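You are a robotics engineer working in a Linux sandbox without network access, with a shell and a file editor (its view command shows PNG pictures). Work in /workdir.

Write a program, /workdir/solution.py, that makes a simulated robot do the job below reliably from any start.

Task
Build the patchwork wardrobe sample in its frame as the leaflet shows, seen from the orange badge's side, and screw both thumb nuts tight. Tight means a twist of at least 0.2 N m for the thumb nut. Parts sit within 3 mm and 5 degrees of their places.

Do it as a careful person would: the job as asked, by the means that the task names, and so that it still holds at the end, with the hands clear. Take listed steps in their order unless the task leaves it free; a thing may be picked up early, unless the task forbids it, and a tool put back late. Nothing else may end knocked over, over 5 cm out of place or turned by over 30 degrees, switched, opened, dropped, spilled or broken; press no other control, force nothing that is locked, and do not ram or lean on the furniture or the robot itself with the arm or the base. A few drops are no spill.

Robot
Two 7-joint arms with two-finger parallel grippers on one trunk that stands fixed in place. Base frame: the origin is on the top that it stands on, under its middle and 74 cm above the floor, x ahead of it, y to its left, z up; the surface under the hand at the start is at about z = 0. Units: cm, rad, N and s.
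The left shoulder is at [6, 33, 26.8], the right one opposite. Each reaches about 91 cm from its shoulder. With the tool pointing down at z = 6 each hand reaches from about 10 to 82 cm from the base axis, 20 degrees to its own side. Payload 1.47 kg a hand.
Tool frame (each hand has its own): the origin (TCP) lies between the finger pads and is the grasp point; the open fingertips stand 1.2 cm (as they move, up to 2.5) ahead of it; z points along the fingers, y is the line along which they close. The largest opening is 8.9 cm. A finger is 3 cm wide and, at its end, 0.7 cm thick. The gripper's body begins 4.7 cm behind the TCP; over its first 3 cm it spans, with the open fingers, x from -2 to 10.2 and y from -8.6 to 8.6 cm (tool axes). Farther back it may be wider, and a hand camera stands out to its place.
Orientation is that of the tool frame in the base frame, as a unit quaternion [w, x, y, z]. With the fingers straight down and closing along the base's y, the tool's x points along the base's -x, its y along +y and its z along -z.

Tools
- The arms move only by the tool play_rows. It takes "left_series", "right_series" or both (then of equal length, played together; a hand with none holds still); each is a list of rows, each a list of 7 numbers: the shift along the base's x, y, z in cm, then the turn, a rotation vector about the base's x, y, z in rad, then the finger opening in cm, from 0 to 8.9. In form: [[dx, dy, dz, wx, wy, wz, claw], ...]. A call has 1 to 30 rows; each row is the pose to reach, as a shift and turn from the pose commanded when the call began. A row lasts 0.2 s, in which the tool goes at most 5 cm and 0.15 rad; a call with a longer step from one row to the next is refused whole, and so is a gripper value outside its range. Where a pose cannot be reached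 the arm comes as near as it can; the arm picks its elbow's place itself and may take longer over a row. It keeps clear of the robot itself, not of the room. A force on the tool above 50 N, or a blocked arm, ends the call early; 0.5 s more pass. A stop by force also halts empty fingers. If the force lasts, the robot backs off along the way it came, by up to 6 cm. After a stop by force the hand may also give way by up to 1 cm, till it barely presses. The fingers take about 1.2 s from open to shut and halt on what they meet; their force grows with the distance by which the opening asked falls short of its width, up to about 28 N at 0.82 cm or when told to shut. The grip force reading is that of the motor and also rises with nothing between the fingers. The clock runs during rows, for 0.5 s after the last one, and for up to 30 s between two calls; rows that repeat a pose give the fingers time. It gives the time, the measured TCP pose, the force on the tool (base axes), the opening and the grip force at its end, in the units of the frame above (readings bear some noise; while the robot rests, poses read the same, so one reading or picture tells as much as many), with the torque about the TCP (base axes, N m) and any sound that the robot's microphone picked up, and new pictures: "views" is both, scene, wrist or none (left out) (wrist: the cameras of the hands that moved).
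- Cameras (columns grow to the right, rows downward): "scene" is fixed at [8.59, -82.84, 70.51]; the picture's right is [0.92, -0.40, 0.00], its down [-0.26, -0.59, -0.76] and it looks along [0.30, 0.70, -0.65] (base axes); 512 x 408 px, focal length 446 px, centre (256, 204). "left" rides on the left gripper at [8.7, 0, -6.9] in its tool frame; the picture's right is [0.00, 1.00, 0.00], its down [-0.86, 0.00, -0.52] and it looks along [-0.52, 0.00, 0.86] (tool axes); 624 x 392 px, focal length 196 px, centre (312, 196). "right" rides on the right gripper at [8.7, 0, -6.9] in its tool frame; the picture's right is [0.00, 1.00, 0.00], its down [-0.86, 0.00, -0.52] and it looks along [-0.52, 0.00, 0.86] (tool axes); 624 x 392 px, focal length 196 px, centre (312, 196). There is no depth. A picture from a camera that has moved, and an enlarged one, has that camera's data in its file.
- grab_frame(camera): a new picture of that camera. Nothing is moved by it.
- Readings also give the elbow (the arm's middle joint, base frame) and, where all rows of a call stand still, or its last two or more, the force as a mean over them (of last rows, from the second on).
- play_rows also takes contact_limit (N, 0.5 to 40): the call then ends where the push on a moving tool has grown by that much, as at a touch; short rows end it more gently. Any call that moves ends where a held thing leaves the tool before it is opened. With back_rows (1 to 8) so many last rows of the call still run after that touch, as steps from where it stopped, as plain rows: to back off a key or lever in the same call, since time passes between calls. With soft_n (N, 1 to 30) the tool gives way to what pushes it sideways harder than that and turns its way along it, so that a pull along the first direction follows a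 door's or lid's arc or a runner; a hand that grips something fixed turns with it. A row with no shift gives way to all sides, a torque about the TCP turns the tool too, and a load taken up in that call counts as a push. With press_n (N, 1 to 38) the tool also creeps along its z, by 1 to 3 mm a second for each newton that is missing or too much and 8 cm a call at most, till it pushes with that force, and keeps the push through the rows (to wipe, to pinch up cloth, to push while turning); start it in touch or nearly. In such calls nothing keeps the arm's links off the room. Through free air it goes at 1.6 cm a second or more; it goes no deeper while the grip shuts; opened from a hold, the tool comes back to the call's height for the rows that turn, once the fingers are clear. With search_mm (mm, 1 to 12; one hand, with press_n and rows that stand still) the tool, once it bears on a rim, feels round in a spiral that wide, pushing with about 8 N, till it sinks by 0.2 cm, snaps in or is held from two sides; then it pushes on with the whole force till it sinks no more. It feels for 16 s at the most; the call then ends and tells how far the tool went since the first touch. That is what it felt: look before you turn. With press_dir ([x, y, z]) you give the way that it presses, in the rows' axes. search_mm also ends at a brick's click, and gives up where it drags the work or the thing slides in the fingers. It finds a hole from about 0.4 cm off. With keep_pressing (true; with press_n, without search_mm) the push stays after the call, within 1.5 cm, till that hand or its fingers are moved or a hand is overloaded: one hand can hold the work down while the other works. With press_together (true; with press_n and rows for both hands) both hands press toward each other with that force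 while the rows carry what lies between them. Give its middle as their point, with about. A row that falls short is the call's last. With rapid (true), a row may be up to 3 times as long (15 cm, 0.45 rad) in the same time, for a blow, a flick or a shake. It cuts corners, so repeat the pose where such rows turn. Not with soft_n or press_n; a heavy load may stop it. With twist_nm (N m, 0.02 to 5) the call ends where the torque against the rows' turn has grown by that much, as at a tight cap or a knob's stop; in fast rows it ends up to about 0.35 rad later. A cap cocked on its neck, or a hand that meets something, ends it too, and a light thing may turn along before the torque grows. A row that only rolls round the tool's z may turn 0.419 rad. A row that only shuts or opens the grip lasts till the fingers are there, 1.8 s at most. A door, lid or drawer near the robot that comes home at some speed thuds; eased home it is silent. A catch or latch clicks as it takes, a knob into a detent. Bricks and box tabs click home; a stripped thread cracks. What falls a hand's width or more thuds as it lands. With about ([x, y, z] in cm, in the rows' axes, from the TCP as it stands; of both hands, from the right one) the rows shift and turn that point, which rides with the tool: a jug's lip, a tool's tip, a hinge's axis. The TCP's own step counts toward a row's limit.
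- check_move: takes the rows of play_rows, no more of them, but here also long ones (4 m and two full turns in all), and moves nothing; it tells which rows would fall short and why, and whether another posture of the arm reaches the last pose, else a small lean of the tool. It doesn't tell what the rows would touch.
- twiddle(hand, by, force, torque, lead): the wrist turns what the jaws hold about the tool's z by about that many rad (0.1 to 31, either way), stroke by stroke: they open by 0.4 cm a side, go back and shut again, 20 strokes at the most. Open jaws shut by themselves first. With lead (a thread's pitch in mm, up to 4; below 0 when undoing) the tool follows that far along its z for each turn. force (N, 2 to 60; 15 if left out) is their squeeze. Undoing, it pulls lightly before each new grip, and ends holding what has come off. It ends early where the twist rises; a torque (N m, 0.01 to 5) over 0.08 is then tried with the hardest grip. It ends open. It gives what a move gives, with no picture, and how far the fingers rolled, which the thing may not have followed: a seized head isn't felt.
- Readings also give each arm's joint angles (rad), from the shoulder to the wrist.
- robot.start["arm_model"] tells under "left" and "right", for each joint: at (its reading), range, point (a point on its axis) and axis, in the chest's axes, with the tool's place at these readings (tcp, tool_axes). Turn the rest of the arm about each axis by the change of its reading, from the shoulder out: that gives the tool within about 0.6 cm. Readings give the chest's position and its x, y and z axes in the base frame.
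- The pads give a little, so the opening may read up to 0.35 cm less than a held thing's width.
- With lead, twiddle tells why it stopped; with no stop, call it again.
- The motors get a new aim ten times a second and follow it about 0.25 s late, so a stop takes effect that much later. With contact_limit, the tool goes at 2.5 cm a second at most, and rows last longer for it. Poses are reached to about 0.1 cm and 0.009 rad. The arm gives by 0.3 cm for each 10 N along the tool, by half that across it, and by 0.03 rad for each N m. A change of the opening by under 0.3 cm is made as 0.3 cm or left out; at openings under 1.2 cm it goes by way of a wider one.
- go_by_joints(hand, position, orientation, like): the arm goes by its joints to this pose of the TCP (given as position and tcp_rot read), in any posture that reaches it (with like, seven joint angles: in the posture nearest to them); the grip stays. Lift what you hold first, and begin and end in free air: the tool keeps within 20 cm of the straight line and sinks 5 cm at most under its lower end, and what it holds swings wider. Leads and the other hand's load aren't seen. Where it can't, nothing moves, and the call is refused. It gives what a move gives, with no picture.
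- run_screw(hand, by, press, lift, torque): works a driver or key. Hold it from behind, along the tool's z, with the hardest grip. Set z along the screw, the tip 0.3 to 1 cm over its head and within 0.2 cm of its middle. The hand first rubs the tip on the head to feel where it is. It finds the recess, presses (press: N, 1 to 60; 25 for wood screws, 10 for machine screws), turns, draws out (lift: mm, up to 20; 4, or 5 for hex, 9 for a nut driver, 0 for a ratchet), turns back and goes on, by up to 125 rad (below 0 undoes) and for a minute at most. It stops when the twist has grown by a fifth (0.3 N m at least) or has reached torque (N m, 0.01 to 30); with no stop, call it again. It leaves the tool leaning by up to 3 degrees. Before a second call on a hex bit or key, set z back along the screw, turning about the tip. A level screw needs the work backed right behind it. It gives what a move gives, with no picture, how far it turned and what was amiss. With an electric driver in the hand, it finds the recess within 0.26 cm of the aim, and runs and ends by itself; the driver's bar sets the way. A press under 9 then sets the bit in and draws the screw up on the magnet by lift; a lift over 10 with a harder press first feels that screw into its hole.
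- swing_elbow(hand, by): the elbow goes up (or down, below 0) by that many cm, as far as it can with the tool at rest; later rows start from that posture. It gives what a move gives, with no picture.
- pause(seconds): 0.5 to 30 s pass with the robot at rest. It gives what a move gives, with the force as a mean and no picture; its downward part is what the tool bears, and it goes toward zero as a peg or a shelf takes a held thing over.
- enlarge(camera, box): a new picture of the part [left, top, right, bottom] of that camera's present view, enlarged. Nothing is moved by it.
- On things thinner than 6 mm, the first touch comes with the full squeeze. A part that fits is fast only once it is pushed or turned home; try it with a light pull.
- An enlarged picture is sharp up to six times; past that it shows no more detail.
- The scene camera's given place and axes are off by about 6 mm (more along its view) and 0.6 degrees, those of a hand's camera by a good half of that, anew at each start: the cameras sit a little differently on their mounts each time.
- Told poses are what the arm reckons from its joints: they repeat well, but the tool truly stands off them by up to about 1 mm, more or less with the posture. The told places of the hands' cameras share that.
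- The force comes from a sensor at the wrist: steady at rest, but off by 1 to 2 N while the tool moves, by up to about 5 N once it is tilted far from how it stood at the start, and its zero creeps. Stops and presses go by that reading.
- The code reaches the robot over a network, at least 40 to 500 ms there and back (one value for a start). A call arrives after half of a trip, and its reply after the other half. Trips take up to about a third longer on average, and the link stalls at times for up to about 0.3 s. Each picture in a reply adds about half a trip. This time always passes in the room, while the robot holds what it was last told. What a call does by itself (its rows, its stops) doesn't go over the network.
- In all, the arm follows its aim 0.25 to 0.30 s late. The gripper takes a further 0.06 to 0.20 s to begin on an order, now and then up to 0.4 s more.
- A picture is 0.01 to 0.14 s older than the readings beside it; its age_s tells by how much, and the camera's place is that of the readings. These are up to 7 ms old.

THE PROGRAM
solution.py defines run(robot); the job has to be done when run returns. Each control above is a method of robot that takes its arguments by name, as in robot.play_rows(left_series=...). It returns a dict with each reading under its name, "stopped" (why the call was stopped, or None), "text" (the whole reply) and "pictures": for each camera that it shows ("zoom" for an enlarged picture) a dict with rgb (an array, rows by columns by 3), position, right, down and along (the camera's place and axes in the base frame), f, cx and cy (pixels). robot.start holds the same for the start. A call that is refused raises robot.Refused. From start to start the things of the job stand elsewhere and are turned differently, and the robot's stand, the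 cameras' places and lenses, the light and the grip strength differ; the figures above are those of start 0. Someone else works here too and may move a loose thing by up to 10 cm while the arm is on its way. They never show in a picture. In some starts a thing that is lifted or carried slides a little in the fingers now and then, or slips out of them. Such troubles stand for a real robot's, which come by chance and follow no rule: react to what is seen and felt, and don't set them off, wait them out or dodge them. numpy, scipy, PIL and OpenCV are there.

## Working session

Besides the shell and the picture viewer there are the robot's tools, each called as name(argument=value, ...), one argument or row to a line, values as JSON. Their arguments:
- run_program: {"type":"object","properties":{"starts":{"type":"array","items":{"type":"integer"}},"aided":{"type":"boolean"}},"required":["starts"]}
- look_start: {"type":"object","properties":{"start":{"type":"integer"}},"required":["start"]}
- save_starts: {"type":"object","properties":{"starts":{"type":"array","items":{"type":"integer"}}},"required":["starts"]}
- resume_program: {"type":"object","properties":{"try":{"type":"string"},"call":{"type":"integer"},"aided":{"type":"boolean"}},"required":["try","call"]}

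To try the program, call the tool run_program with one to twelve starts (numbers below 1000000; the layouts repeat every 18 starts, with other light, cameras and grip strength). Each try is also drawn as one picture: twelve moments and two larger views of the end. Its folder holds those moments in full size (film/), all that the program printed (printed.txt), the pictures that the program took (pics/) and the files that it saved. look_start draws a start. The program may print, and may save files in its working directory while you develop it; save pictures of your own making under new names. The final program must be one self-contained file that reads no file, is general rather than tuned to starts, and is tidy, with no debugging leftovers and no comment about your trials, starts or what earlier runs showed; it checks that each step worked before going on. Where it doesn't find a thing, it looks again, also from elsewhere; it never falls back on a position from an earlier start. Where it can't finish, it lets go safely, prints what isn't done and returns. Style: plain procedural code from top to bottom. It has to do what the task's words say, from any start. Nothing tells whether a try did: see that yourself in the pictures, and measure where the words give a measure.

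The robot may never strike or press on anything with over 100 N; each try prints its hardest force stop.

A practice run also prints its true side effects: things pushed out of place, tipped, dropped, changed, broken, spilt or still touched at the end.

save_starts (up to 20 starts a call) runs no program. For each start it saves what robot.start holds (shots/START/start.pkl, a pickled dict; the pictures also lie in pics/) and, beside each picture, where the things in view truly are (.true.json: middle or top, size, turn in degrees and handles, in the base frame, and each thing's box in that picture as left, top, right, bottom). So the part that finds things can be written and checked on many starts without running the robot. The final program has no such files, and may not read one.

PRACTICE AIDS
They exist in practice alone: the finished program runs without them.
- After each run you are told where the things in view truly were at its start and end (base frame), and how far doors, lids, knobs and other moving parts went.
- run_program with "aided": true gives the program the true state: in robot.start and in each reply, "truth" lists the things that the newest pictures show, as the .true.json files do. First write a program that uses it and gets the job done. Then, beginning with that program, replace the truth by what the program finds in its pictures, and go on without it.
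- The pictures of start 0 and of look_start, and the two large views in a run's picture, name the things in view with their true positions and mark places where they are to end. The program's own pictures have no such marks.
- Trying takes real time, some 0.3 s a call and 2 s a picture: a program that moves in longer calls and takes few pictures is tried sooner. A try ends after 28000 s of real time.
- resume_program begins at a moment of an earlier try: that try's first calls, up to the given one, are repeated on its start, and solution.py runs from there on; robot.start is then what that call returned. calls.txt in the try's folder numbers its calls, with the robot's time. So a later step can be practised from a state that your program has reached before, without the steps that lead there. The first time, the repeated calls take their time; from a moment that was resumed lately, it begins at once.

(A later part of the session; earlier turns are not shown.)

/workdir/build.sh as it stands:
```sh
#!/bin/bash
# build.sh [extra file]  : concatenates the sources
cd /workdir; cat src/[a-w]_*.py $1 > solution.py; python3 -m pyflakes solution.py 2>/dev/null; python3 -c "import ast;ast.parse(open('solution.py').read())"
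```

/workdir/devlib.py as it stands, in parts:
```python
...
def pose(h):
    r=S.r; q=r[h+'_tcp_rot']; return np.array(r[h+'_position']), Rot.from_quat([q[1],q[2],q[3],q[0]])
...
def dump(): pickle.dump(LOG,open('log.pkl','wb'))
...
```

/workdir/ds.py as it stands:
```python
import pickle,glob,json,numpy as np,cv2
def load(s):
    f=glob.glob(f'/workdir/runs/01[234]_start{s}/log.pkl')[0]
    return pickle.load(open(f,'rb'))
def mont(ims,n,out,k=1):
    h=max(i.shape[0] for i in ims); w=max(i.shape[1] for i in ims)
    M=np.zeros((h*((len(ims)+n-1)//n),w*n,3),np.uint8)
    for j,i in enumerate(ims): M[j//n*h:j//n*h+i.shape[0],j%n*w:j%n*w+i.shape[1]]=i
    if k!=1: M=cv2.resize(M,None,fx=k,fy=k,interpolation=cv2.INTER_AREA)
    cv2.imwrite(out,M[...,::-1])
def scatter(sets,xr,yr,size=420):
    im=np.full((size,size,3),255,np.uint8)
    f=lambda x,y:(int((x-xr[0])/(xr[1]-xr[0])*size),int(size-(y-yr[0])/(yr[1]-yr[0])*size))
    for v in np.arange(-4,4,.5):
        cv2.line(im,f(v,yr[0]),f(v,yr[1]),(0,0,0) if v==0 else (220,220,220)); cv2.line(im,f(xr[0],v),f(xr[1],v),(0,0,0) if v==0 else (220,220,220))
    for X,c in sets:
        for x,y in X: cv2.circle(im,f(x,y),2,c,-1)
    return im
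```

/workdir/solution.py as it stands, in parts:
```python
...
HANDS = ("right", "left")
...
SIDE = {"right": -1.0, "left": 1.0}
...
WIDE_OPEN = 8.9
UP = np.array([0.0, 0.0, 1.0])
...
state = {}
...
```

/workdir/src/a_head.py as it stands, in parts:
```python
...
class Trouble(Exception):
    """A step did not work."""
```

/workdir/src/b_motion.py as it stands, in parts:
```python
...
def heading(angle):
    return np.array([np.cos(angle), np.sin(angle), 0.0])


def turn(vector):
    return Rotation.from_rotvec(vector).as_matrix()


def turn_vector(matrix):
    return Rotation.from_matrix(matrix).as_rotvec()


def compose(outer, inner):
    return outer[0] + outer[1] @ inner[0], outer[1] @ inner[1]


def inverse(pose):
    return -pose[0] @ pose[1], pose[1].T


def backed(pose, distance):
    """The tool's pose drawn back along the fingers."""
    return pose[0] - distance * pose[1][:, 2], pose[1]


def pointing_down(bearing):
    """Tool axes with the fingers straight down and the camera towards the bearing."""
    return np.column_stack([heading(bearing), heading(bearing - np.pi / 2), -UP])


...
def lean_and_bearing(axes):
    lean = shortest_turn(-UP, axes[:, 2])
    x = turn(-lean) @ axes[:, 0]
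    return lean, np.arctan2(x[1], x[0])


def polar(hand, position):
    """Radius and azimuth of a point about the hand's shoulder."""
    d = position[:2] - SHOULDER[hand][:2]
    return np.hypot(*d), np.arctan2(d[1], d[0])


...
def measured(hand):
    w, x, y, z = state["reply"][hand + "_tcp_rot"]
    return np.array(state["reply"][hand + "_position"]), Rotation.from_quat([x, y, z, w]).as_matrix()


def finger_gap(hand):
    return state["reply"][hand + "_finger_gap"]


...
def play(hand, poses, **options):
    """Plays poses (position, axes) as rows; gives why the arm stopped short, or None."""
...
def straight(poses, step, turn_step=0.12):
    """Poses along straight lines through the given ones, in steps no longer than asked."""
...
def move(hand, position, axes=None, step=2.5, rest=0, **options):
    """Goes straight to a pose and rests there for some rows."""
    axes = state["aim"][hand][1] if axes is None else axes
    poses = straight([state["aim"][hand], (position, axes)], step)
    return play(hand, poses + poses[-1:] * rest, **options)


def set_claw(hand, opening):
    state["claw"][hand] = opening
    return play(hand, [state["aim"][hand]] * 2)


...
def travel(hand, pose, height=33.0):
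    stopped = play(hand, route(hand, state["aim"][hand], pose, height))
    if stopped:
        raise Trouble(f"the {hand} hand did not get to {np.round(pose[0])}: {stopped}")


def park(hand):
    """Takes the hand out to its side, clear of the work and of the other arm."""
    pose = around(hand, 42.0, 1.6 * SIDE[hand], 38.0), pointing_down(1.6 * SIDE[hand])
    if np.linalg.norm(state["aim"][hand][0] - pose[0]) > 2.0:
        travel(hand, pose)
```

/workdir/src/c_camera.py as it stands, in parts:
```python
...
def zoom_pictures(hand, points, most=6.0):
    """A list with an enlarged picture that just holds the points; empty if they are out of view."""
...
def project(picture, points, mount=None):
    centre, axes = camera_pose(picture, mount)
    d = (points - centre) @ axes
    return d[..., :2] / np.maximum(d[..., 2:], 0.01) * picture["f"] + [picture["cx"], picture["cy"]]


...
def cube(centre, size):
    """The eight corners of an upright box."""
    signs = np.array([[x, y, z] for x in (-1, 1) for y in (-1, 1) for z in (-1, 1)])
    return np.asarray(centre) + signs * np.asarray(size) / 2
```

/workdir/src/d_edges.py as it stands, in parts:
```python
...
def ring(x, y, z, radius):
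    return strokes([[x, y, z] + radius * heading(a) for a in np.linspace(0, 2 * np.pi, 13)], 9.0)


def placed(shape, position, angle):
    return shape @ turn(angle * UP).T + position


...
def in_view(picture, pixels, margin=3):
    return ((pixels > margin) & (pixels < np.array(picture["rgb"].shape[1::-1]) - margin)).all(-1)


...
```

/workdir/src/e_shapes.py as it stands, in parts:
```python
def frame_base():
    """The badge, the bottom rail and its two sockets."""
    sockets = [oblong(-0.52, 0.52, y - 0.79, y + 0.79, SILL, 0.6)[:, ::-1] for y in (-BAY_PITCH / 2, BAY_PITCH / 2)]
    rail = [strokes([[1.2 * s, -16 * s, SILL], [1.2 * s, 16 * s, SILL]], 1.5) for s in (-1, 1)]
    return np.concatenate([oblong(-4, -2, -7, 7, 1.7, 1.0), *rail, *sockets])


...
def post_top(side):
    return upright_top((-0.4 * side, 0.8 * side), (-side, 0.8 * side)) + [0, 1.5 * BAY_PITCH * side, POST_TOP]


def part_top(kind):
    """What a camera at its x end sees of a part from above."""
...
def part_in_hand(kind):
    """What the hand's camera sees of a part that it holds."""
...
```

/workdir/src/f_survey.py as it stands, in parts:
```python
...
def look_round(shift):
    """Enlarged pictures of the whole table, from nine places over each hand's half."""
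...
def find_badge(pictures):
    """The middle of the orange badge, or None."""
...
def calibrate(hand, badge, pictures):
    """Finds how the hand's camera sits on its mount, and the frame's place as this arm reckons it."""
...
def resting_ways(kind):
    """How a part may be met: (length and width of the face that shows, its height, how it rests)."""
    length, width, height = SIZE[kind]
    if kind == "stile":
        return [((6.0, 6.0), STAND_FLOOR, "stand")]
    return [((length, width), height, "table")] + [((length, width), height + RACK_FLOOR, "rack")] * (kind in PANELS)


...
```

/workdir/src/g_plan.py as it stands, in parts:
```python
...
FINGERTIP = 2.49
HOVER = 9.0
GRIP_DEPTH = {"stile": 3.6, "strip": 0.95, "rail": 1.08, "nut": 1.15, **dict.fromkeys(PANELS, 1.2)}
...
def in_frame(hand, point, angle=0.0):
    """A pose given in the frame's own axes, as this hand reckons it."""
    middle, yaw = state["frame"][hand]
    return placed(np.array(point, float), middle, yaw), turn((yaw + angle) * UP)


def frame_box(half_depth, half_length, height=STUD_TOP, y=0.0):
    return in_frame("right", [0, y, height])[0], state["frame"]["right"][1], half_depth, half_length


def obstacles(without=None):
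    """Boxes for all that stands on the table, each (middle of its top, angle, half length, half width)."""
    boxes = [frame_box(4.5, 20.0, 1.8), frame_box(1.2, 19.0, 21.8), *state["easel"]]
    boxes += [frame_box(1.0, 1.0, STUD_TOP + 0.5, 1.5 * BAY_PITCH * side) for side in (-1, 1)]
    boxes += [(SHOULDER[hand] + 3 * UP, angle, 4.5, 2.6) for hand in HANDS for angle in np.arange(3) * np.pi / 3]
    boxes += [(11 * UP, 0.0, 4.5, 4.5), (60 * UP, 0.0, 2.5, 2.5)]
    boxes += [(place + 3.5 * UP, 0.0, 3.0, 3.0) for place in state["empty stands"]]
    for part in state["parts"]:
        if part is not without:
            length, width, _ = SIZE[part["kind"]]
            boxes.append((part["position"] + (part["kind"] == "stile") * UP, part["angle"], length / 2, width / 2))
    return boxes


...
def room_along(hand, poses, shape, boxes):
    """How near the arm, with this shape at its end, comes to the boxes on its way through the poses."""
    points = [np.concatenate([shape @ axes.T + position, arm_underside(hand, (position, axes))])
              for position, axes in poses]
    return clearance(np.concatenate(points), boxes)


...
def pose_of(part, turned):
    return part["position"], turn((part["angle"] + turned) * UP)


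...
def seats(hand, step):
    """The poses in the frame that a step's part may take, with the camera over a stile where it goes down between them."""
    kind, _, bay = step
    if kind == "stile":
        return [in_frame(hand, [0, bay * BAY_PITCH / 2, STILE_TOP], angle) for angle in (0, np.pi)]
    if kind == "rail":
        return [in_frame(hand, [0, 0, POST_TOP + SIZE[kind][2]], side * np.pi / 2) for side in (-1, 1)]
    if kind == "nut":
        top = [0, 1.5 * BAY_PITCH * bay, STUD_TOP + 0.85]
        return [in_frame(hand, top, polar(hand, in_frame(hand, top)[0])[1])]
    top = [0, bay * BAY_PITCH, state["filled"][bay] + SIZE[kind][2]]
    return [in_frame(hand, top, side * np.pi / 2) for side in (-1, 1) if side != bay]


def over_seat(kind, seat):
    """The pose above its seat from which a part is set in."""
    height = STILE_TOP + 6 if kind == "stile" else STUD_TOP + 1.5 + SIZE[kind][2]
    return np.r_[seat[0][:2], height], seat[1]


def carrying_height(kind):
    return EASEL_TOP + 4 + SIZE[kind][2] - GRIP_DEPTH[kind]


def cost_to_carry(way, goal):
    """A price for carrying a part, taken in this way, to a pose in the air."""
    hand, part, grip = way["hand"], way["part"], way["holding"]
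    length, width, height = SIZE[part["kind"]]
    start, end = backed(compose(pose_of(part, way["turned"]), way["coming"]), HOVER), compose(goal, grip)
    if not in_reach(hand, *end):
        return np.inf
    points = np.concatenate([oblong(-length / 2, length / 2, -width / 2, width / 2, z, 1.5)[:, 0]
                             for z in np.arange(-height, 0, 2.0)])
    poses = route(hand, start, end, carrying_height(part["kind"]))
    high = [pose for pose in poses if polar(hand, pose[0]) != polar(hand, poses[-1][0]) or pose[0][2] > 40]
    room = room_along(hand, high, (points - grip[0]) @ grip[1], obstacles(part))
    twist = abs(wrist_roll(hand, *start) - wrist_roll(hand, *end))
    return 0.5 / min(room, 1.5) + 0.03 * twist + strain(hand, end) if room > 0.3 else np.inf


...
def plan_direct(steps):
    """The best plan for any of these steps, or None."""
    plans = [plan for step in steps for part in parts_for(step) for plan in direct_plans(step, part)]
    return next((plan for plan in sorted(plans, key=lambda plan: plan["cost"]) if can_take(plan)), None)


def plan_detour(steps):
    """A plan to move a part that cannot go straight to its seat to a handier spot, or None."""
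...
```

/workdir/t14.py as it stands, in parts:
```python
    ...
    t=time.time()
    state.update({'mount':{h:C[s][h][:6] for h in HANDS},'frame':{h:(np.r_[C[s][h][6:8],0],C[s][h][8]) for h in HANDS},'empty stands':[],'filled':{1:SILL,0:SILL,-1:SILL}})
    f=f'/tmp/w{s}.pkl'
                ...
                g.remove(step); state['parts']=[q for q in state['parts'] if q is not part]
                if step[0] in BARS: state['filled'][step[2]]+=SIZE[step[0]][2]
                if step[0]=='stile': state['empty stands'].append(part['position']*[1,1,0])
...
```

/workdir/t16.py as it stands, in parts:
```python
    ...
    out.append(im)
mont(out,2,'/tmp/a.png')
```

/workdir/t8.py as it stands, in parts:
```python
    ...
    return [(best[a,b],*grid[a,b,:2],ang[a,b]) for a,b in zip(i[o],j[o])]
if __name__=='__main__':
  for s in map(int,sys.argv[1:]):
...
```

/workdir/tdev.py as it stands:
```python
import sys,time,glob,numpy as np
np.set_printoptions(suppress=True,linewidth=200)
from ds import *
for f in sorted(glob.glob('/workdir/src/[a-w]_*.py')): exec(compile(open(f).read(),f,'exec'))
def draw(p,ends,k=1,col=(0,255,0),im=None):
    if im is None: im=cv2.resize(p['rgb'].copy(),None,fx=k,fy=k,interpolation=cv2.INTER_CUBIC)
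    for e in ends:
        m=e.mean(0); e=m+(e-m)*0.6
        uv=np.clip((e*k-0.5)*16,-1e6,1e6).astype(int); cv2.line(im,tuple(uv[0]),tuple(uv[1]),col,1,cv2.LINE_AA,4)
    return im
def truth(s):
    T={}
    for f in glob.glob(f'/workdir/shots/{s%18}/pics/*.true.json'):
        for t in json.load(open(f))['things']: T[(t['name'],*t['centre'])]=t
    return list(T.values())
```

```bash
cd /workdir; python3 - <<'E'
s=open('src/g_plan.py').read()
s=s.replace('''    boxes = [frame_box(4.5, 20.0, 1.8), frame_box(1.2, 19.0, 21.8), *state["easel"]]
    boxes += [frame_box(1.0, 1.0, STUD_TOP + 0.5, 1.5 * BAY_PITCH * side) for side in (-1, 1)]
''','''    stiles = [side for kind, _, side in state["done"] if kind == "stile"]
    boxes = [frame_box(4.5, 20.0, 1.8), frame_box(1.2, 19.0, 21.8 if len(stiles) == 2 else SILL), *state["easel"]]
    boxes += [frame_box(1.0, 1.0, STUD_TOP + 0.5, y * BAY_PITCH / 2) for y in (-3, 3, *stiles)]
''')
s=s.replace('''    top = [0, bay * BAY_PITCH, state["filled"][bay] + SIZE[kind][2]]
''','''    below = sum(SIZE[other][2] for other, _, where in state["done"] if other in BARS and where == bay)
    top = [0, bay * BAY_PITCH, SILL + below + SIZE[kind][2]]
''')
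s=s.replace('''    high = [pose for pose in poses if polar(hand, pose[0]) != polar(hand, poses[-1][0]) or pose[0][2] > 40]
    room = room_along(hand, high, (points''','''    room = room_along(hand, poses, (points''')
open('src/g_plan.py','w').write(s)
s=open('t14.py').read()
s=s.replace("'filled':{1:SILL,0:SILL,-1:SILL}","'done':[]").replace("if step[0] in BARS: state['filled'][step[2]]+=SIZE[step[0]][2]","state['done'].append(step)")
open('t14.py','w').write(s)
s=open('src/b_motion.py').read()
s=s.replace('''def set_claw(''','''def settle(hand, pose, tries=3):
    """Goes to a pose and trims what the readings show to be left over."""
    aim = pose
    for _ in range(tries):
        move(hand, *aim)
        position, axes = measured(hand)
        error, twist = pose[0] - position, turn_vector(pose[1] @ axes.T)
        if np.linalg.norm(error[:2]) < 0.05 and np.abs(twist).max() < 0.0035:
            return
        aim = aim[0] + 0.7 * error, turn(0.7 * twist) @ aim[1]


def set_claw(''')
s=s.replace('''def pointing_down(bearing):''','''def shifted(pose, shift):
    return pose[0] + shift, pose[1]


def pointing_down(bearing):''')
open('src/b_motion.py','w').write(s)
E
cat > src/h_handle.py <<'E'
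# ---------------------------------------------------------------- picking up and putting down

FINE = [(0.25, 0.1), (0, 0.06)]


def posed(shape, pose):
    return shape @ pose[1].T + pose[0]


def measure_part(hand, part, turned):
    """Sets a part's place by what the hovering hand sees of it."""
    def outline(figures, picture):
        return placed(shape, figures[:3], figures[3])

    kind, shape = part["kind"], part_top(part["kind"])
    length, width, height = SIZE[kind]
    box = cube([0, 0, -height / 2 * (kind in BARS)], [min(length, 15) + 2, width + 2, height * (kind in BARS)])
    pictures = zoom_pictures(hand, posed(box, pose_of(part, turned)))
    if kind == "stile":
        guesses = [(part["position"][2], "stand", quarter) for quarter in (0, np.pi / 2)]
    else:
        guesses = [(top, rest, 0) for _, top, rest in resting_ways(kind)]
    fits = [(*fit_outline(pictures, outline, [*part["position"][:2], top, part["angle"] + turned + quarter],
                          [1, 1, 0.05, 0.1], [(0.8, 0.25), *FINE], kind in ("stile", "nut")), top, rest)
            for top, rest, quarter in guesses]
    figures, share, top, rest = max(fits, key=lambda fit: fit[1])
    print("PART", kind, (figures - [*part["position"], part["angle"] + turned]).round(2), [round(f[1], 2) for f in fits], rest)  # DEV
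    if share < 0.5:
        raise Trouble(f"the {kind} is not where it was seen")
    part.update(position=np.r_[figures[:2], top], angle=figures[3] - turned, rest=rest)


def aim_at(plan):
    """Hovers over the plan's part and measures it; tells whether the plan still fits."""
    hand, part = plan["hand"], plan["part"]
    before = pose_of(part, plan["turned"])
    state["claw"][hand] = plan["opening"]
    travel(hand, backed(compose(before, plan["coming"]), HOVER))
    measure_part(hand, part, plan["turned"])
    return np.linalg.norm(turn_vector(pose_of(part, plan["turned"])[1] @ before[1].T)) < 0.3


def check_grip(hand, kind):
    if abs(finger_gap(hand) - SIZE[kind][1]) > 0.4:
        raise Trouble(f"the {kind} is not in the fingers")


def pick_up(plan):
    """Takes the part and lifts it; notes how it should sit in the hand."""
    hand, part = plan["hand"], plan["part"]
    pick = compose(pose_of(part, plan["turned"]), plan["coming"])
    move(hand, *backed(pick, 2 + GRIP_DEPTH[part["kind"]]))
    if descend(hand, pick, 6.0) > 0.4:
        raise Trouble(f"the fingers met something on their way to the {part['kind']}")
    set_claw(hand, 0.0)
    state["held"] = dict(plan, pose=inverse(plan["holding"]))
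    check_grip(hand, part["kind"])
    state["parts"] = [other for other in state["parts"] if other is not part]
    if part["rest"] == "stand":
        state["empty stands"].append(part["position"] * [1, 1, 0])
    lifted = shifted(pick, 3.5 * UP)
    stopped = play(hand, straight([state["aim"][hand], lifted], 0.9) + straight([lifted, backed(pick, HOVER)], 2.5))
    if stopped:
        raise Trouble(f"the {part['kind']} did not come up: {stopped}")


def descend(hand, pose, limit, beyond=0.0):
    """Feels its way down to a pose, slowly at the end; gives how far above it the tool stopped."""
    near = shifted(pose, 0.5 * UP)
    poses = straight([state["aim"][hand], near], 0.5, 0.03) + straight([near, shifted(pose, -beyond * UP)], 0.13)
    stopped = play(hand, poses + poses[-1:], contact_limit=limit)
    print("  down", round(measured(hand)[0][2] - pose[0][2], 2), (measured(hand)[0] - pose[0])[:2].round(2), state["reply"][hand + "_wrist_force"], stopped and stopped[:70])  # DEV
    return measured(hand)[0][2] - pose[0][2]


def measure_held():
    """Finds how the part really sits between the fingers, where it may have slid or tipped."""
    def sitting(figures):
        return compose((figures[:3] + tip, turn(figures[3:])), shifted(held["pose"], -tip))

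    def outline(figures, picture):
        return posed(shape, compose(tool, sitting(figures)))

    held, tip = state["held"], 2.0 * UP
    hand, kind = held["hand"], held["part"]["kind"]
    check_grip(hand, kind)
    tool, shape = measured(hand), part_in_hand(kind)
    length, width, height = SIZE[kind]
    boxes = [cube([0, 0, -height / 2], [min(length, 14) + 1, width + 1, height + 1])]
    if kind == "stile":
        boxes = [cube([0, 0, 0], [3, 3, 3]), cube([0, 0, -15], [3, 3, 9])]
    pictures = [picture for box in boxes for picture in zoom_pictures(hand, posed(box, compose(tool, held["pose"])))]
    fits = []
    for slide, pitch in [(0, 0), (0.5, 0), (0, 0.12), (0, -0.12), (0.5, 0.12), (0.5, -0.12), (0, 0.25), (0, -0.25)]:
        fits.append(fit_outline(pictures, outline, [0, 0, slide, 0, pitch, 0], [0.5, 0.15, 0.3, 0.008, 0.06, 0.008],
                                [(0.4, 0.3), *FINE], kind == "nut"))
        if fits[-1][1] > 0.8:
            break
    figures, share = max(fits, key=lambda fit: fit[1])
    print("HELD", kind, figures.round(3), [round(f[1], 2) for f in fits])  # DEV
    if share < 0.5:
        raise Trouble(f"the {kind} is not seen clearly in the hand")
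    held["pose"] = sitting(figures)


def tool_for(pose):
    """The tool's pose that brings the held part to this pose."""
    return compose(pose, inverse(state["held"]["pose"]))


def carry(pose):
    held = state["held"]
    travel(held["hand"], tool_for(pose), carrying_height(held["part"]["kind"]))
    check_grip(held["hand"], held["part"]["kind"])


def let_go(rise):
    """Opens the fingers and draws them back."""
    held, state["held"] = state["held"], None
    set_claw(held["hand"], held["opening"])
    move(held["hand"], *backed(state["aim"][held["hand"]], rise))


def put_down(plan):
    """Stands the held part on the table."""
    hand, seat = plan["hand"], plan["seat"]
    carry(shifted(seat, HOVER * UP))
    measure_held()
    move(hand, *tool_for(shifted(seat, 2 * UP)))
    descend(hand, tool_for(seat), 4.0, 0.3)
    let_go(HOVER)
    state["parts"].append(plan["moved"])


E
cat > src/i_build.py <<'E'
# ---------------------------------------------------------------- building

LOWEST_IN_BAY = 11.0    # below this height of the TCP the camera would meet the stile
TILT = 0.17


def measure_frame(hand, shape, boxes, search=0.4):
    """How far a piece of the frame, given in the frame's axes, stands from where it is expected; and how well it shows."""
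    def outline(figures, picture):
        return posed(shape, frame) + [*figures, 0]

    frame = in_frame(hand, [0, 0, 0])
    pictures = [picture for box in boxes for picture in zoom_pictures(hand, posed(box, frame))]
    figures, share = fit_outline(pictures, outline, [0, 0], [0.3, 0.3], [(search, 0.12), *FINE], True)
    print("FRAME", figures.round(2), round(share, 2))  # DEV
    return np.r_[figures, 0], share


def upright_shift(hand, number):
    """How far the top of a post (-3, 3) or stile (-1, 1) stands from where it is expected."""
    top = np.array([0, number * BAY_PITCH / 2, STILE_TOP])
    shape = post_top(np.sign(number)) if abs(number) == 3 else part_top("stile") + top
    shift, share = measure_frame(hand, shape, [cube(top, [3, 3, 1])])
    if share < 0.4:
        raise Trouble("the top of an upright is not seen where it belongs")
    return shift


def spiral(step):
    """Sideways shifts to try one after the other."""
    return [0 * UP] + [step * size * heading(angle) for size, count in ((1, 6), (1.8, 10))
                       for angle in np.arange(count) * 2 * np.pi / count]


def feel_in(hand, seat, rise, step):
    """Lowers the held part onto its seat, trying round about until it goes home."""
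    for shift in spiral(step):
        move(hand, state["aim"][hand][0] + max(tool_for(seat)[0][2] + rise - state["aim"][hand][0][2], 0) * UP)
        settle(hand, tool_for(shifted(seat, shift + rise * UP)))
        poses = straight([state["aim"][hand], shifted(state["aim"][hand], -(rise + 0.3) * UP)], 0.2)
        play(hand, poses, contact_limit=5.0)
        left = measured(hand)[0][2] - tool_for(seat)[0][2]
        print("  feel", shift.round(2), round(left, 2), state["reply"][hand + "_wrist_force"])  # DEV
        check_grip(hand, state["held"]["part"]["kind"])
        if left < 0.35:
            return
    raise Trouble(f"the {state['held']['part']['kind']} did not go home")


def set_stile(plan):
    hand, seat, side = plan["hand"], plan["seat"], plan["step"][2]
    carry(shifted(over_seat("stile", seat), -2.5 * side * heading(state["frame"][hand][1] + np.pi / 2)))
    measure_held()
    shift, share = measure_frame(hand, frame_base(), [cube([0, side * BAY_PITCH / 2, SILL], [4, 5, 0])])
    if share < 0.5:
        raise Trouble("the socket is not seen where it belongs")
    feel_in(hand, shifted(seat, shift), 2.7, 0.13)
    let_go(HOVER)
    upright_shift(hand, side)


def set_bar(plan):
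    """Dips the end under the camera into its groove, pushes it home there, levels the bar and slides it down."""
    def dipped(gap, height, tilt):
        axes = seat[1] @ turn([0, tilt, 0])
        return tool_for((web - gap * along + height * UP - axes @ corner, axes))

    hand, seat, (kind, _, bay) = plan["hand"], plan["seat"], plan["step"]
    along, corner = seat[1][:, 0], np.array([SIZE[kind][0] / 2, 0, -SIZE[kind][2]])
    aside = heading(state["frame"][hand][1])
    carry(shifted(over_seat(kind, seat), -2.5 * aside))
    measure_held()
    towards = round(along @ np.cross(UP, aside))
    seat = shifted(seat, upright_shift(hand, 2 * bay + towards))
    upright_shift(hand, 2 * bay - towards)  # DEV
    web = seat[0] * [1, 1, 0] + 5.56 * along
    move(hand, *dipped(0.2, STUD_TOP + 0.3, TILT))
    stopped = play(hand, straight([state["aim"][hand], dipped(0.2, 21.0, TILT)], 0.5)
                   + straight([dipped(0.2, 21.0, TILT), dipped(0.2, 19.9, TILT)], 0.2), contact_limit=5.0)
    print("  dip", state["reply"][hand + "_wrist_force"], stopped)  # DEV
    way = [dipped(0.2, 19.9, TILT), dipped(-0.04, 19.9, 0.07), dipped(-0.07, 19.9, 0), dipped(0.06, 19.3, 0)]
    stopped = stopped or play(hand, straight(way, 0.2, 0.02), contact_limit=15.0)
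    print("  level", state["reply"][hand + "_wrist_force"], stopped)  # DEV
    home = tool_for(seat)
    short = max(LOWEST_IN_BAY - home[0][2], 0)
    if stopped or descend(hand, shifted(home, short * UP), 8.0, 0 if short else 0.25) > 0.3:
        raise Trouble(f"the {kind} stuck on its way down")
    held = state["held"]
    let_go(0)
    move(hand, np.r_[state["aim"][hand][0][:2], 27.0])
    move(hand, np.r_[state["aim"][hand][0][:2], 28.0] - 5 * aside)
    top = np.array([0, bay * BAY_PITCH, seat[0][2]])
    measure_frame(hand, placed(part_top(kind)[:22], top, np.pi / 2), [cube(top, [3, 11, 1])], 1.0)  # DEV


def set_rail(plan):
    hand, seat = plan["hand"], plan["seat"]
    carry(shifted(over_seat("rail", seat), -3.0 * heading(state["frame"][hand][1])))
    measure_held()
    shift = (upright_shift(hand, 1) + upright_shift(hand, -1)) / 2
    feel_in(hand, shifted(seat, shift), STUD_TOP - POST_TOP + 0.4, 0.13)
    let_go(HOVER)


def set_nut(plan):
    """Sets the nut on its stud and turns it until the wrist feels it tight."""
    hand, seat, side = plan["hand"], plan["seat"], plan["step"][2]
    carry(shifted(over_seat("nut", seat), 1.5 * UP - 2.0 * seat[1][:, 0]))
    measure_held()
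    top = np.array([0, 1.5 * BAY_PITCH * side, STUD_TOP])
    shift, share = measure_frame(hand, ring(*top, 0.21), [cube(top, [2, 2, 2])])
    feel_in(hand, shifted(seat, shift * (share > 0.5)), 1.2, 0.11)
    centre = compose(measured(hand), state["held"]["pose"])[0]
    let_go(0)
    settle(hand, (np.r_[centre[:2], seat[0][2] + FINGERTIP - GRIP_DEPTH["nut"]], pointing_down(lean_and_bearing(measured(hand)[1])[1])))
    for _ in range(6):
        state["reply"] = robot.twiddle(hand=hand, by=31.0, force=15.0, torque=0.3, lead=1.0)
        state["aim"][hand], state["claw"][hand] = measured(hand), plan["opening"]
        print("  twiddle", state["reply"]["stopped"], measured(hand)[0], state["reply"]["text"][-80:])  # DEV
        if state["reply"]["stopped"]:
            break
    tight = "torque asked for" in (state["reply"]["stopped"] or "")
    move(hand, *backed(state["aim"][hand], HOVER))
    if not tight:
        raise Trouble("the nut did not come tight")


E
cat > src/j_run.py <<'E'
# ---------------------------------------------------------------- the job

def get_ready():
    """Notes the start, and brings both hands up with their wrists away from their stops."""
    start = robot.start
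    state.update({"reply": start, "held": None, "done": [], "parts": [], "empty stands": [], "frame": {},
                  "aim": {}, "claw": {}, "mount": {}, "lens": {}})
    for hand in HANDS:
        state["aim"][hand], state["claw"][hand], state["mount"][hand] = measured(hand), WIDE_OPEN, np.zeros(6)
        state["lens"][hand] = {key: start["pictures"][hand][key] for key in ("f", "cx", "cy")}
    for hand in HANDS:
        position, axes = state["aim"][hand]
        move(hand, np.r_[position[:2], 38.0], turn(-0.4 * SIDE[hand] * start[hand + "_joint angles"][6] * UP) @ axes)


def steps_left():
    left = [step for steps in LEAFLET for step in steps]
    for step in state["done"]:
        left.remove(step)
    return left


def survey(shift):
    """Looks over the table for the parts that are still to go in; at first also for the frame."""
    pictures = look_round(shift)
    if len(state["frame"]) < 2:
        badge = find_badge(pictures)
        if badge is None:
            raise Trouble("the badge was not found")
        for hand in HANDS[::-1]:
            calibrate(hand, badge, pictures)
    missing = find_parts(pictures, [step[:2] for step in steps_left()])
    print("SURVEY missing", missing, [(p["kind"], p["colour"], p["rest"], p["position"].round(1).tolist(), round(float(p["score"]), 2)) for p in state["parts"]])  # DEV


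def do_one(steps):
    """Brings one part of these steps into the frame, or at least to a handier spot."""
    plan = plan_direct(steps) or plan_detour(steps)
    if plan is None:
        raise Trouble("no part for the next step was found in reach")
    print("PLAN", plan["step"], plan["hand"], plan["part"]["position"].round(1), round(plan["cost"], 1), "moved" in plan, state["reply"]["time"])  # DEV
    if not aim_at(plan):
        return
    pick_up(plan)
    if "moved" in plan:
        put_down(plan)
        return
    {"stile": set_stile, "rail": set_rail, "nut": set_nut}.get(plan["step"][0], set_bar)(plan)
    state["done"].append(plan["step"])
    steps.remove(plan["step"])


def run(the_robot):
    global robot
    robot = the_robot
    get_ready()
    survey(0.0)
    for steps in LEAFLET:
        steps = list(steps)
        while steps:
            do_one(steps)
    for hand in HANDS:
        park(hand)
E
cat > src/x_dev.py <<'E'


# ---- DEV harness
import pickle, copy, traceback
np.set_printoptions(suppress=True, linewidth=200)
LOG = []


class Counting:
    def __init__(self, r):
        self.r, self.n, self.start, self.Refused = r, 0, r.start, r.Refused

    def __getattr__(self, name):
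        def call(**k):
            self.n += 1
            reply = getattr(self.r, name)(**k)
            for key, p in (reply.get("pictures") or {}).items():
                p["file"] = f"{self.n:03d}_{key}"
            return reply
        return call


def _slim(pictures):
    return [{k: v for k, v in p.items() if k != "rgb"} for p in pictures]


def _state():
    return copy.deepcopy({k: v for k, v in state.items() if k not in ("choices", "reply", "free spots")}) | {
        "reply": {k: v for k, v in state["reply"].items() if k != "pictures"}}


_fit_outline, _find_parts, _run, _do_one = fit_outline, find_parts, run, do_one


def fit_outline(pictures, outline, guess, spread, rounds, bright=False, mount=None):
    import sys
    figures, share = _fit_outline(pictures, outline, guess, spread, rounds, bright, mount)
    f = sys._getframe(1)
    if mount is None:
        LOG.append(dict(tag=f.f_code.co_name, call=robot.n, pictures=_slim(pictures), figures=figures, share=share, state=_state(),
                        first=[project(p, outline(np.array(guess, float), p)) for p in pictures],
                        last=[project(p, outline(figures, p)) for p in pictures]))
    return figures, share


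def find_parts(pictures, wanted):
    LOG.append(dict(tag="find_parts", call=robot.n, pictures=_slim(pictures), wanted=wanted, state=_state()))
    return _find_parts(pictures, wanted)


def do_one(steps):
    print("call", robot.n, end=" ")
    LOG.append(dict(tag="step", call=robot.n, state=_state() | {"free spots": state["free spots"]}))
    return _do_one(steps)


def run(r):
    try:
        _run(Counting(r))
    except Exception:
        print(traceback.format_exc()[-900:])
    pickle.dump(LOG, open("log.pkl", "wb"))
E
./build.sh src/x_dev.py; export OMP_NUM_THREADS=1 OPENBLAS_NUM_THREADS=1; (python3 t14.py 18 19 20 21 22 23 24 25 26 > /tmp/o1 2>&1 &  python3 t14.py 27 28 29 30 31 32 33 34 35 > /tmp/o2 2>&1; wait); cat /tmp/o1 /tmp/o2 | grep FAIL | cut -c1-200
```

```text
18 easel [ 58. -32.] 0.02 spots 297: stiL0.7 stiR0.8 talL1.1 medL1.3 medL1.4 strR1.0 strL1.0 strL1.1 talR1.3 lowL1.5 medL2.3 strL1.2 strL1.0 strR1.3 talR1.2 lowR2.8 FAIL[('low', 'dark', 0)][] raiL1.5 
19 easel [83. 35.] -0.02 spots 356: stiL0.7 FAIL[('stile', 'metal', -1)][] talL1.3 medR1.5 medR1.3 strR1.0 strL1.0 strR1.0 lowL1.3 talR1.7 medL2.5 strL1.0 strR2.9~ [strip[  1. -16.]->[47.  4.] l -0.35
```

run_program(
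  starts=[26],
)

```text
start 26: the program ran to its end; ended at 317 s after 173 calls; force stops 0; side effects: pd medium pink is still touched; picture: runs/016_start26/film.png
truly, at the start (base frame, cm): grooved stile middle [43.2, 50.2, 10.6], turned -82.0 degrees; grooved stile middle [48.8, -28.8, 10.6], turned -100.0 degrees; tall panel middle [50.8, 39.7, 4.0], turned -86.0 degrees; trim strip middle [18.9, -0.4, 0.6], turned 8.0 degrees; medium panel middle [31.3, -28.4, 2.8], turned -78.0 degrees; trim strip middle [12.6, 19.7, 0.6], turned 114.0 degrees; low panel middle [10.6, -16.9, 1.4], turned 117.0 degrees; medium panel middle [46.0, 39.4, 2.8], turned -86.0 degrees; trim strip middle [20.5, -10.2, 0.6], turned 50.0 degrees; tall panel middle [40.7, -26.3, 4.0], turned -78.0 degrees; trim strip middle [58.9, 3.0, 0.6], turned -109.0 degrees; low panel middle [36.4, 38.8, 2.0], turned -86.0 degrees; medium panel middle [41.2, 39.1, 2.8], turned -86.0 degrees; trim strip middle [27.9, 1.0, 0.6], turned -90.0 degrees; low panel middle [20.8, 47.8, 1.4], turned 38.0 degrees; trim strip middle [20.9, 13.8, 0.6], turned -63.0 degrees
truly, at the end (base frame, cm): grooved stile middle [40.5, 9.9, 11.6], turned -90.0 degrees; grooved stile middle [40.5, -1.9, 11.6], turned -90.0 degrees; tall panel middle [40.5, 15.8, 7.4], turned -90.0 degrees; trim strip middle [18.9, -0.4, 0.6], turned 8.0 degrees; medium panel middle [31.3, -28.4, 2.8], turned -78.0 degrees; trim strip middle [12.6, 19.7, 0.6], turned 114.0 degrees; low panel middle [10.6, -16.9, 1.4], turned 117.0 degrees; medium panel middle [38.1, 4.0, 27.0], turned -90.0 degrees; trim strip middle [20.5, -10.2, 0.6], turned 50.0 degrees; tall panel middle [40.7, -26.3, 4.0],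 turned -78.0 degrees; trim strip middle [58.9, 3.0, 0.6], turned -109.0 degrees; low panel middle [36.4, 38.7, 2.0], turned -86.0 degrees; medium panel middle [41.2, 39.1, 2.8], turned -86.0 degrees; trim strip middle [27.9, 1.0, 0.6], turned -90.0 degrees; low panel middle [20.8, 47.8, 1.4], turned 38.0 degrees; trim strip middle [20.9, 13.8, 0.6], turned -63.0 degrees
.7 False 155.6
PART stile [-0.02 -0.    0.03 -0.03] [np.float64(0.97), np.float64(0.15)] stand
  down -0.02 [ 0.01 -0.01] [0.1, 0.1, 0.2] None
HELD stile [-0.201  0.05   0.147  0.008  0.033  0.001] [np.float64(0.87)]
FRAME [ 0.   -0.03] 0.62
  feel [0. 0. 0.] -0.13 [-0.6, 0.4, 2.7]
FRAME [-0.04 -0.08] 0.97
call 113 PLAN ('stile', 'metal', -1) right [ 48.8 -28.7  19.4] 0.7 False 194.9
PART stile [-0.02 -0.12  0.01  1.55] [np.float64(0.21), np.float64(0.97)] stand
call 117 PLAN ('stile', 'metal', -1) right [ 48.7 -28.8  19.4] 1.1 False 201.9
PART stile [-0.04  0.02  0.03 -0.  ] [np.float64(0.97), np.float64(0.32)] stand
  down 0.04 [0.02 0.03] [-0.1, -0.4, -0.2] None
HELD stile [-0.221 -0.089  0.197 -0.004  0.031 -0.001] [np.float64(0.67), np.float64(0.83)]
FRAME [-0.03 -0.  ] 0.6
  feel [0. 0. 0.] 2.02 [0.3, -0.3, 0.1]
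  feel [0.13 0.   0.  ] -0.13 [0.0, -1.1, 1.6]
FRAME [-0.05  0.01] 0.97
call 137 PLAN ('tall', 'dark', 1) left [50.8 39.6  7.4] 1.0 False 247.9
PART tall [ 0.08  0.06 -0.07 -0.  ] [np.float64(0.85), np.float64(0.91)] rack
  down 0.05 [-0.02 -0.02] [0.2, 0.1, 0.2] None
HELD tall [-0.051 -0.122  0.068 -0.004  0.003  0.001] [np.float64(0.83)]
FRAME [ 0.06 -0.01] 1.0
FRAME [0.05 0.01] 0.42
  dip [-0.1, 0.1, -0.2] None
  level [0.0, 0.0, -0.2] None
  down -0.04 [ 0.07 -0.04] [-1.1, 0.1, 4.5] None
FRAME [-0.91 -0.  ] 0.45
call 161 PLAN ('medium', 'red', 0) left [46.  39.3  5. ] 1.2 False 295.2
PART medium [ 0.02 -0.02 -0.05 -0.  ] [np.float64(0.88), np.float64(1.0)] rack
  down -0.07 [0.05 0.01] [-0.1, -0.1, 0.2] None
HELD medium [-0.035 -0.104 -0.007 -0.006 -0.005 -0.   ] [np.float64(0.91)]
FRAME [0.06 0.04] 1.0
FRAME [0.07 0.05] 0.38
Traceback (most recent call last):
  File "solution.py", line 1318, in run
    _run(Counting(r))
    ~~~~^^^^^^^^^^^^^
  File "solution.py", line 1257, in run
    do_one(steps)
    ~~~~~~^^^^^^^
  File "solution.py", line 1313, in do_one
    return _do_one(steps)
  File "solution.py", line 1244, in do_one
    {"stile": set_stile, "rail": set_rail, "nut": set_nut}.get(plan["step"][0], set_bar)(plan)
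    ~~~~~~~~~~~~~~~~~~~~~~~~~~~~~~~~~~~~~~~~~~~~~~~~~~~~~~~~~~~~~~~~~~~~~~~~~~~~~~~~~~~~^^^^^^
  File "solution.py", line 1144, in set_bar
    upright_shift(hand, 2 * bay - towards)  # DEV
    ~~~~~~~~~~~~~^^^^^^^^^^^^^^^^^^^^^^^^^
  File "solution.py", line 1094, in upright_shift
    raise Trouble("the top of an upright is not seen where it belongs")
<run_path>.Trouble: the top of an upright is not seen where it belongs
```

```bash
cd /workdir
cat > ov.py <<'E'
from tdev import *
def getlog(run):
    d=glob.glob(f'/workdir/runs/{run}*')[0]
    return d,pickle.load(open(d+'/log.pkl','rb'))
def withrgb(d,p):
    return dict(p,rgb=cv2.imread(f"{d}/pics/{p['file']}.png")[...,::-1].copy())
if __name__=='__main__':
    d,L=getlog(sys.argv[1]); k=float(sys.argv[2]); n=int(sys.argv[3]); ims=[]
    for c in sys.argv[4:]:
        E=[e for e in L if 'last' in e and e['call']==int(c)]
        e=max(E,key=lambda e:e['share'])
        for p,last in zip(e['pictures'],e['last']):
            im=draw(withrgb(d,p),last); cv2.putText(im,f"{c} {e['tag']} {e['share']:.2f}",(3,18),0,.6,(255,255,0),2); ims.append(im)
    if ims: mont(ims,n,'/tmp/a.png',k)
    else: print([(e['call'],e['tag'][8:],round(float(e['share']),2)) for e in L if 'last' in e])
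E
python3 ov.py 016 1 2; head -c 1800 runs/016_start26/printed.txt
```

```text
[(99, 'part', 0.97), (99, 'part', 0.15), (106, 'held', 0.87), (107, 'frame', 0.62), (113, 'frame', 0.97), (117, 'part', 0.21), (117, 'part', 0.97), (120, 'part', 0.97), (120, 'part', 0.32), (127, 'held', 0.67), (127, 'held', 0.83), (128, 'frame', 0.6), (137, 'frame', 0.97), (143, 'part', 0.85), (143, 'part', 0.91), (149, 'held', 0.83), (150, 'frame', 1.0), (151, 'frame', 0.42), (161, 'frame', 0.45), (165, 'part', 0.88), (165, 'part', 1.0), (171, 'held', 0.91), (172, 'frame', 1.0), (173, 'frame', 0.38)]
CAL left [-0.081 -0.059 -0.002  0.004  0.     0.003 40.53   4.     0.   ] 0.96
CAL right [-0.302 -0.13   0.137  0.001 -0.005 -0.001 40.437  4.097 -0.001] 0.98
SURVEY missing [] [('rail', 'metal', 'table', [32.5, 1.8, 1.3], 0.77), ('medium', 'white', 'rack', [41.2, 39.1, 5.0], 0.64), ('medium', 'red', 'rack', [46.0, 39.3, 5.0], 0.64), ('strip', 'brass', 'table', [28.0, 1.1, 1.2], 0.58), ('strip', 'brass', 'table', [18.8, -0.4, 1.2], 0.57), ('low', 'white', 'table', [10.5, -16.7, 2.8], 0.55), ('strip', 'brass', 'table', [20.5, -10.2, 1.2], 0.55), ('strip', 'brass', 'table', [12.5, 19.8, 1.2], 0.54), ('strip', 'brass', 'table', [21.0, 13.8, 1.2], 0.54), ('tall', 'red', 'rack', [36.0, -27.4, 7.4], 0.52), ('strip', 'brass', 'table', [58.8, 2.8, 1.2], 0.52), ('tall', 'dark', 'rack', [50.8, 39.6, 7.4], 0.52), ('low', 'brown', 'table', [21.0, 47.8, 2.8], 0.51), ('low', 'dark', 'rack', [36.5, 38.8, 3.4], 0.48), ('tall', 'white', 'rack', [40.8, -26.4, 7.4], 0.46), ('medium', 'brown', 'rack', [31.2, -28.2, 5.0], 0.39), ('nut', 'black', 'table', [19.0, -32.7, 1.6], 0.37), ('nut', 'black', 'table', [27.2, 15.1, 1.6], 0.34), ('stile', 'metal', 'stand', [48.8, -28.7, 19.4], 0.28), ('stile', 'metal', 'stand',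 [43.2, 50.1, 19.4], 0.28)]
call 94 PLAN ('stile', 'metal', 1) left [43.2 50.1 19.4] 0.7 False 155.6
PART stile [-0.02 -0.    0.03 -0.03] [np.float64(0.97), np.float64(0.15)] stand
  down -0.02 [ 0.01 -0.01] [0.1, 0.1, 0.2] None
HELD stile [-0.201  0.05   0.147  0.008  0.033  0.001] [np.float64(0.87)]
FRAME [ 0.   -0.03] 0.62
  feel [0. 0. 0.] -0.13 [-0.6, 0.4, 2.7]
FRAME [-0.04 -0.08] 0.97
call 113 PLAN ('stile', 'metal', -1) right [ 48.8 -28.7  19.4] 0.7 False 194.9
PART stile [-0.02 -0.12  0.01  1.55] [np.float64(0.21), np.float64(0.97)] stand
call 117 PLAN ('stile', 'metal', -1
```

```bash
cd /workdir; python3 ov.py 016 0.75 3 106 107 171 172 173 161 165 99
```

```text
[ WARN:0@0.240] global loadsave.cpp:275 findDecoder imread_('/workdir/runs/016_start26/pics/105_zoom.png'): can't open/read file: check file path/integrity
Traceback (most recent call last):
  File "/workdir/ov.py", line 13, in <module>
    im=draw(withrgb(d,p),last); cv2.putText(im,f"{c} {e['tag']} {e['share']:.2f}",(3,18),0,.6,(255,255,0),2); ims.append(im)
            ~~~~~~~^^^^^
  File "/workdir/ov.py", line 6, in withrgb
    return dict(p,rgb=cv2.imread(f"{d}/pics/{p['file']}.png")[...,::-1].copy())
                      ~~~~~~~~~~~~~~~~~~~~~~~~~~~~~~~~~~~~~~~^^^^^^^^^^
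TypeError: 'NoneType' object is not subscriptable
```

View /tmp/a.png

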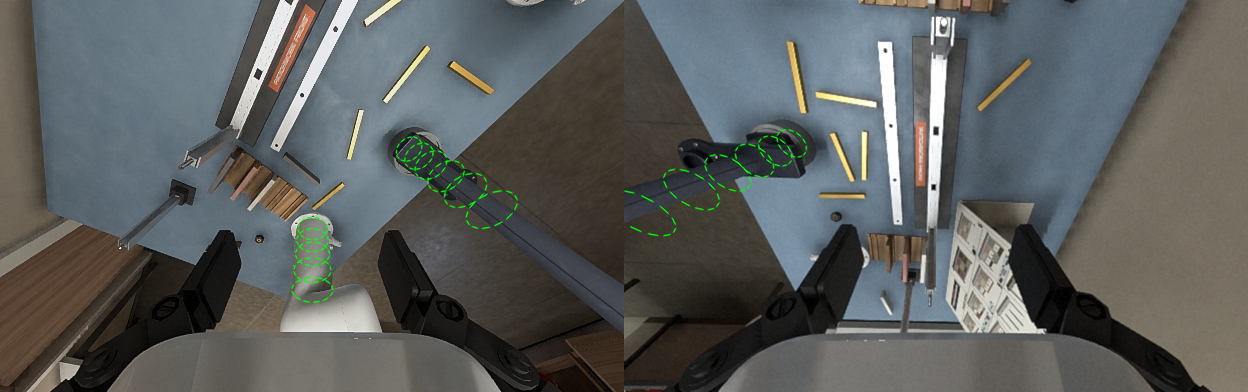

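```bash
cd /workdir; ls runs/016_start26/pics | grep png | tail -30 | tr '\n' ' '; ls runs/016_start26/pics | grep png | wc -l; tail -5 runs/016_start26/calls.txt; cat runs/016_start26/pics/$(ls runs/016_start26/pics | tail -2 | head -1)
```

```text
099_zoom.png 102_zoom.png 103_zoom.png 104_zoom.png 106_zoom.png 107_zoom.png 108_zoom.png 111_zoom.png 112_zoom.png 113_zoom.png 119_zoom.png 127_zoom.png 128_zoom.png 129_zoom.png 136_zoom.png 141_zoom.png 144_zoom.png 151_zoom.png 152_zoom.png 153_zoom.png 164_zoom.png 171_zoom.png 178_zoom.png 179_zoom.png 180_zoom.png 191_zoom.png 195_zoom.png 202_zoom.png 203_zoom.png 204_zoom.png 83
169 310.0 s play_rows
170 315.4 s play_rows
171 315.7 s enlarge
172 316.2 s enlarge
173 316.7 s enlarge
{"position": [38.19, -5.93, 37.26], "right": [-1.0, -0.0009, 0.0014], "down": [-0.0001, 0.8546, 0.5191], "along": [-0.0016, 0.5191, -0.8546], "f": 1176.1, "cx": 444.0, "cy": -59.0, "age_s": 0.115}
```

```bash
cd /workdir; python3 - <<'E'
s=open('ov.py').read()
a=s.index("def withrgb"); b=s.index("if __name__")
s=s[:a]+'''_J={}
def withrgb(d,p):
    if d not in _J:
        fs=sorted(glob.glob(d+'/pics/*.json'),key=lambda f:int(f.split('/')[-1].split('_')[0])); fs=[f for f in fs if 'true' not in f]
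        _J[d]=(fs,np.array([[*j['position'],*j['right'],j['cx']/50,j['cy']/50,j['f']/50] for j in (json.load(open(f)) for f in fs)]))
    fs,K=_J[d]
    e=np.abs(K-[*p['position'],*p['right'],p['cx']/50,p['cy']/50,p['f']/50]).sum(1)
    c=np.flatnonzero(e<e.min()+1e-3); n=int(p['file'].split('_')[0])
    i=min(c,key=lambda i:abs(int(fs[i].split('/')[-1].split('_')[0])-1.2*n))
    return dict(p,rgb=cv2.imread(fs[i][:-4]+'png')[...,::-1].copy())
'''+s[b:]
open('ov.py','w').write(s)
E
python3 ov.py 016 0.75 3 106 107 171 172 173 161 165 99
```

```text
(no output)
```

View /tmp/a.png

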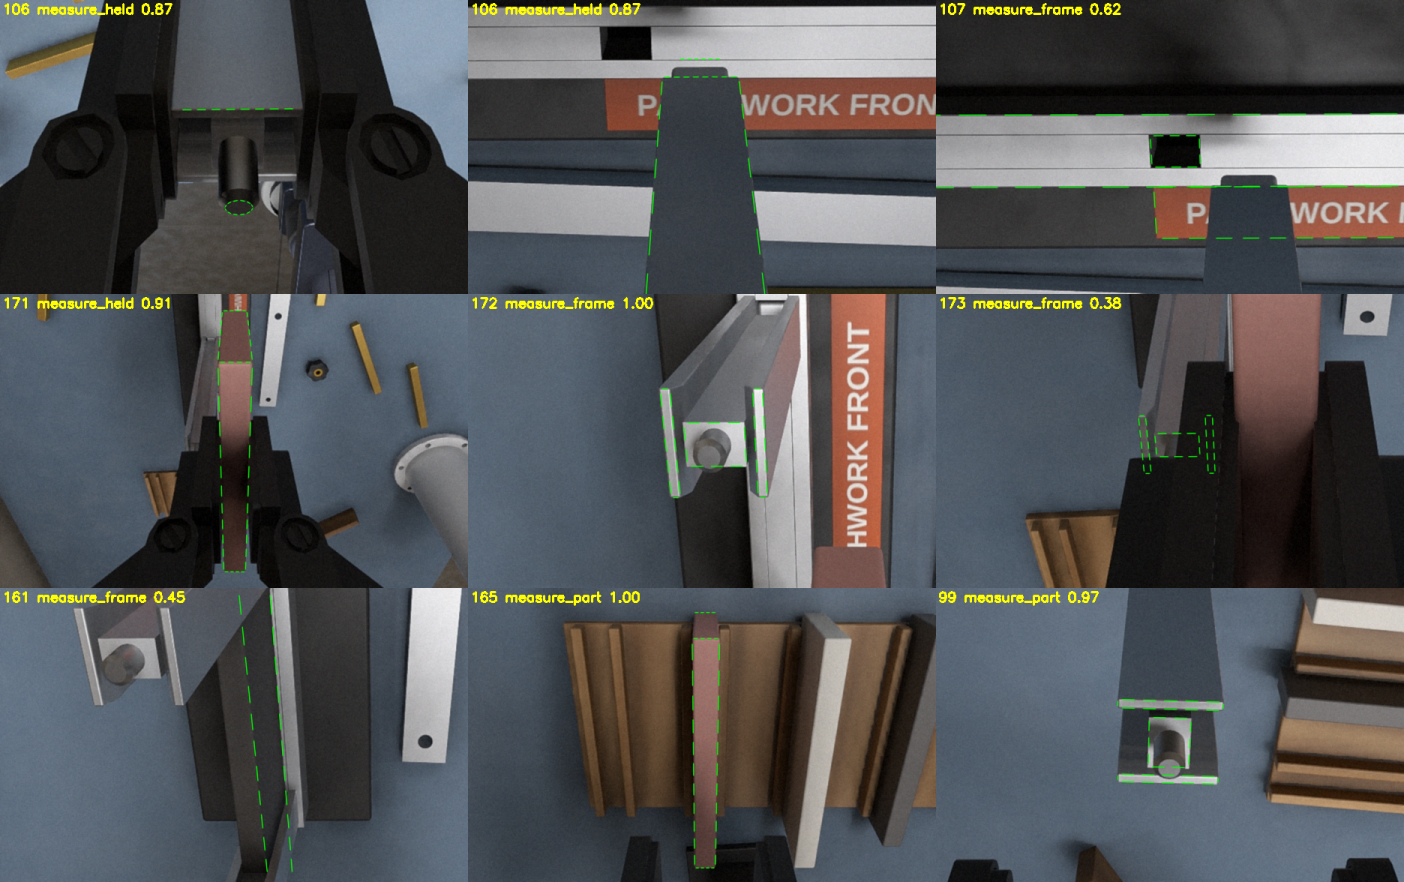

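```bash
cd /workdir; cat > t17.py <<'E'
from ov import *
d,L=getlog('016'); ims=[]
for c in (106,127):
    e=[e for e in L if e['call']==c and 'last' in e][0]; state.update(e['state'])
    hand=state['held']['hand']; pose=compose(measured(hand),state['held']['pose'])
    for p,f in zip(e['pictures'],e['first']):
        p=withrgb(d,p); p['rgb']=(255*(p['rgb']/255.)**.55).astype(np.uint8)
        cx,cy=f[in_view(p,f).all(1)].reshape(-1,2).mean(0)
        im=draw(p,f,2); ims.append(im[:,400:850] if len(ims)%2==0 else im[:784,400:850])
mont(ims,4,'/tmp/a.png',.8)
E
python3 t17.py
```

```text
(no output)
```

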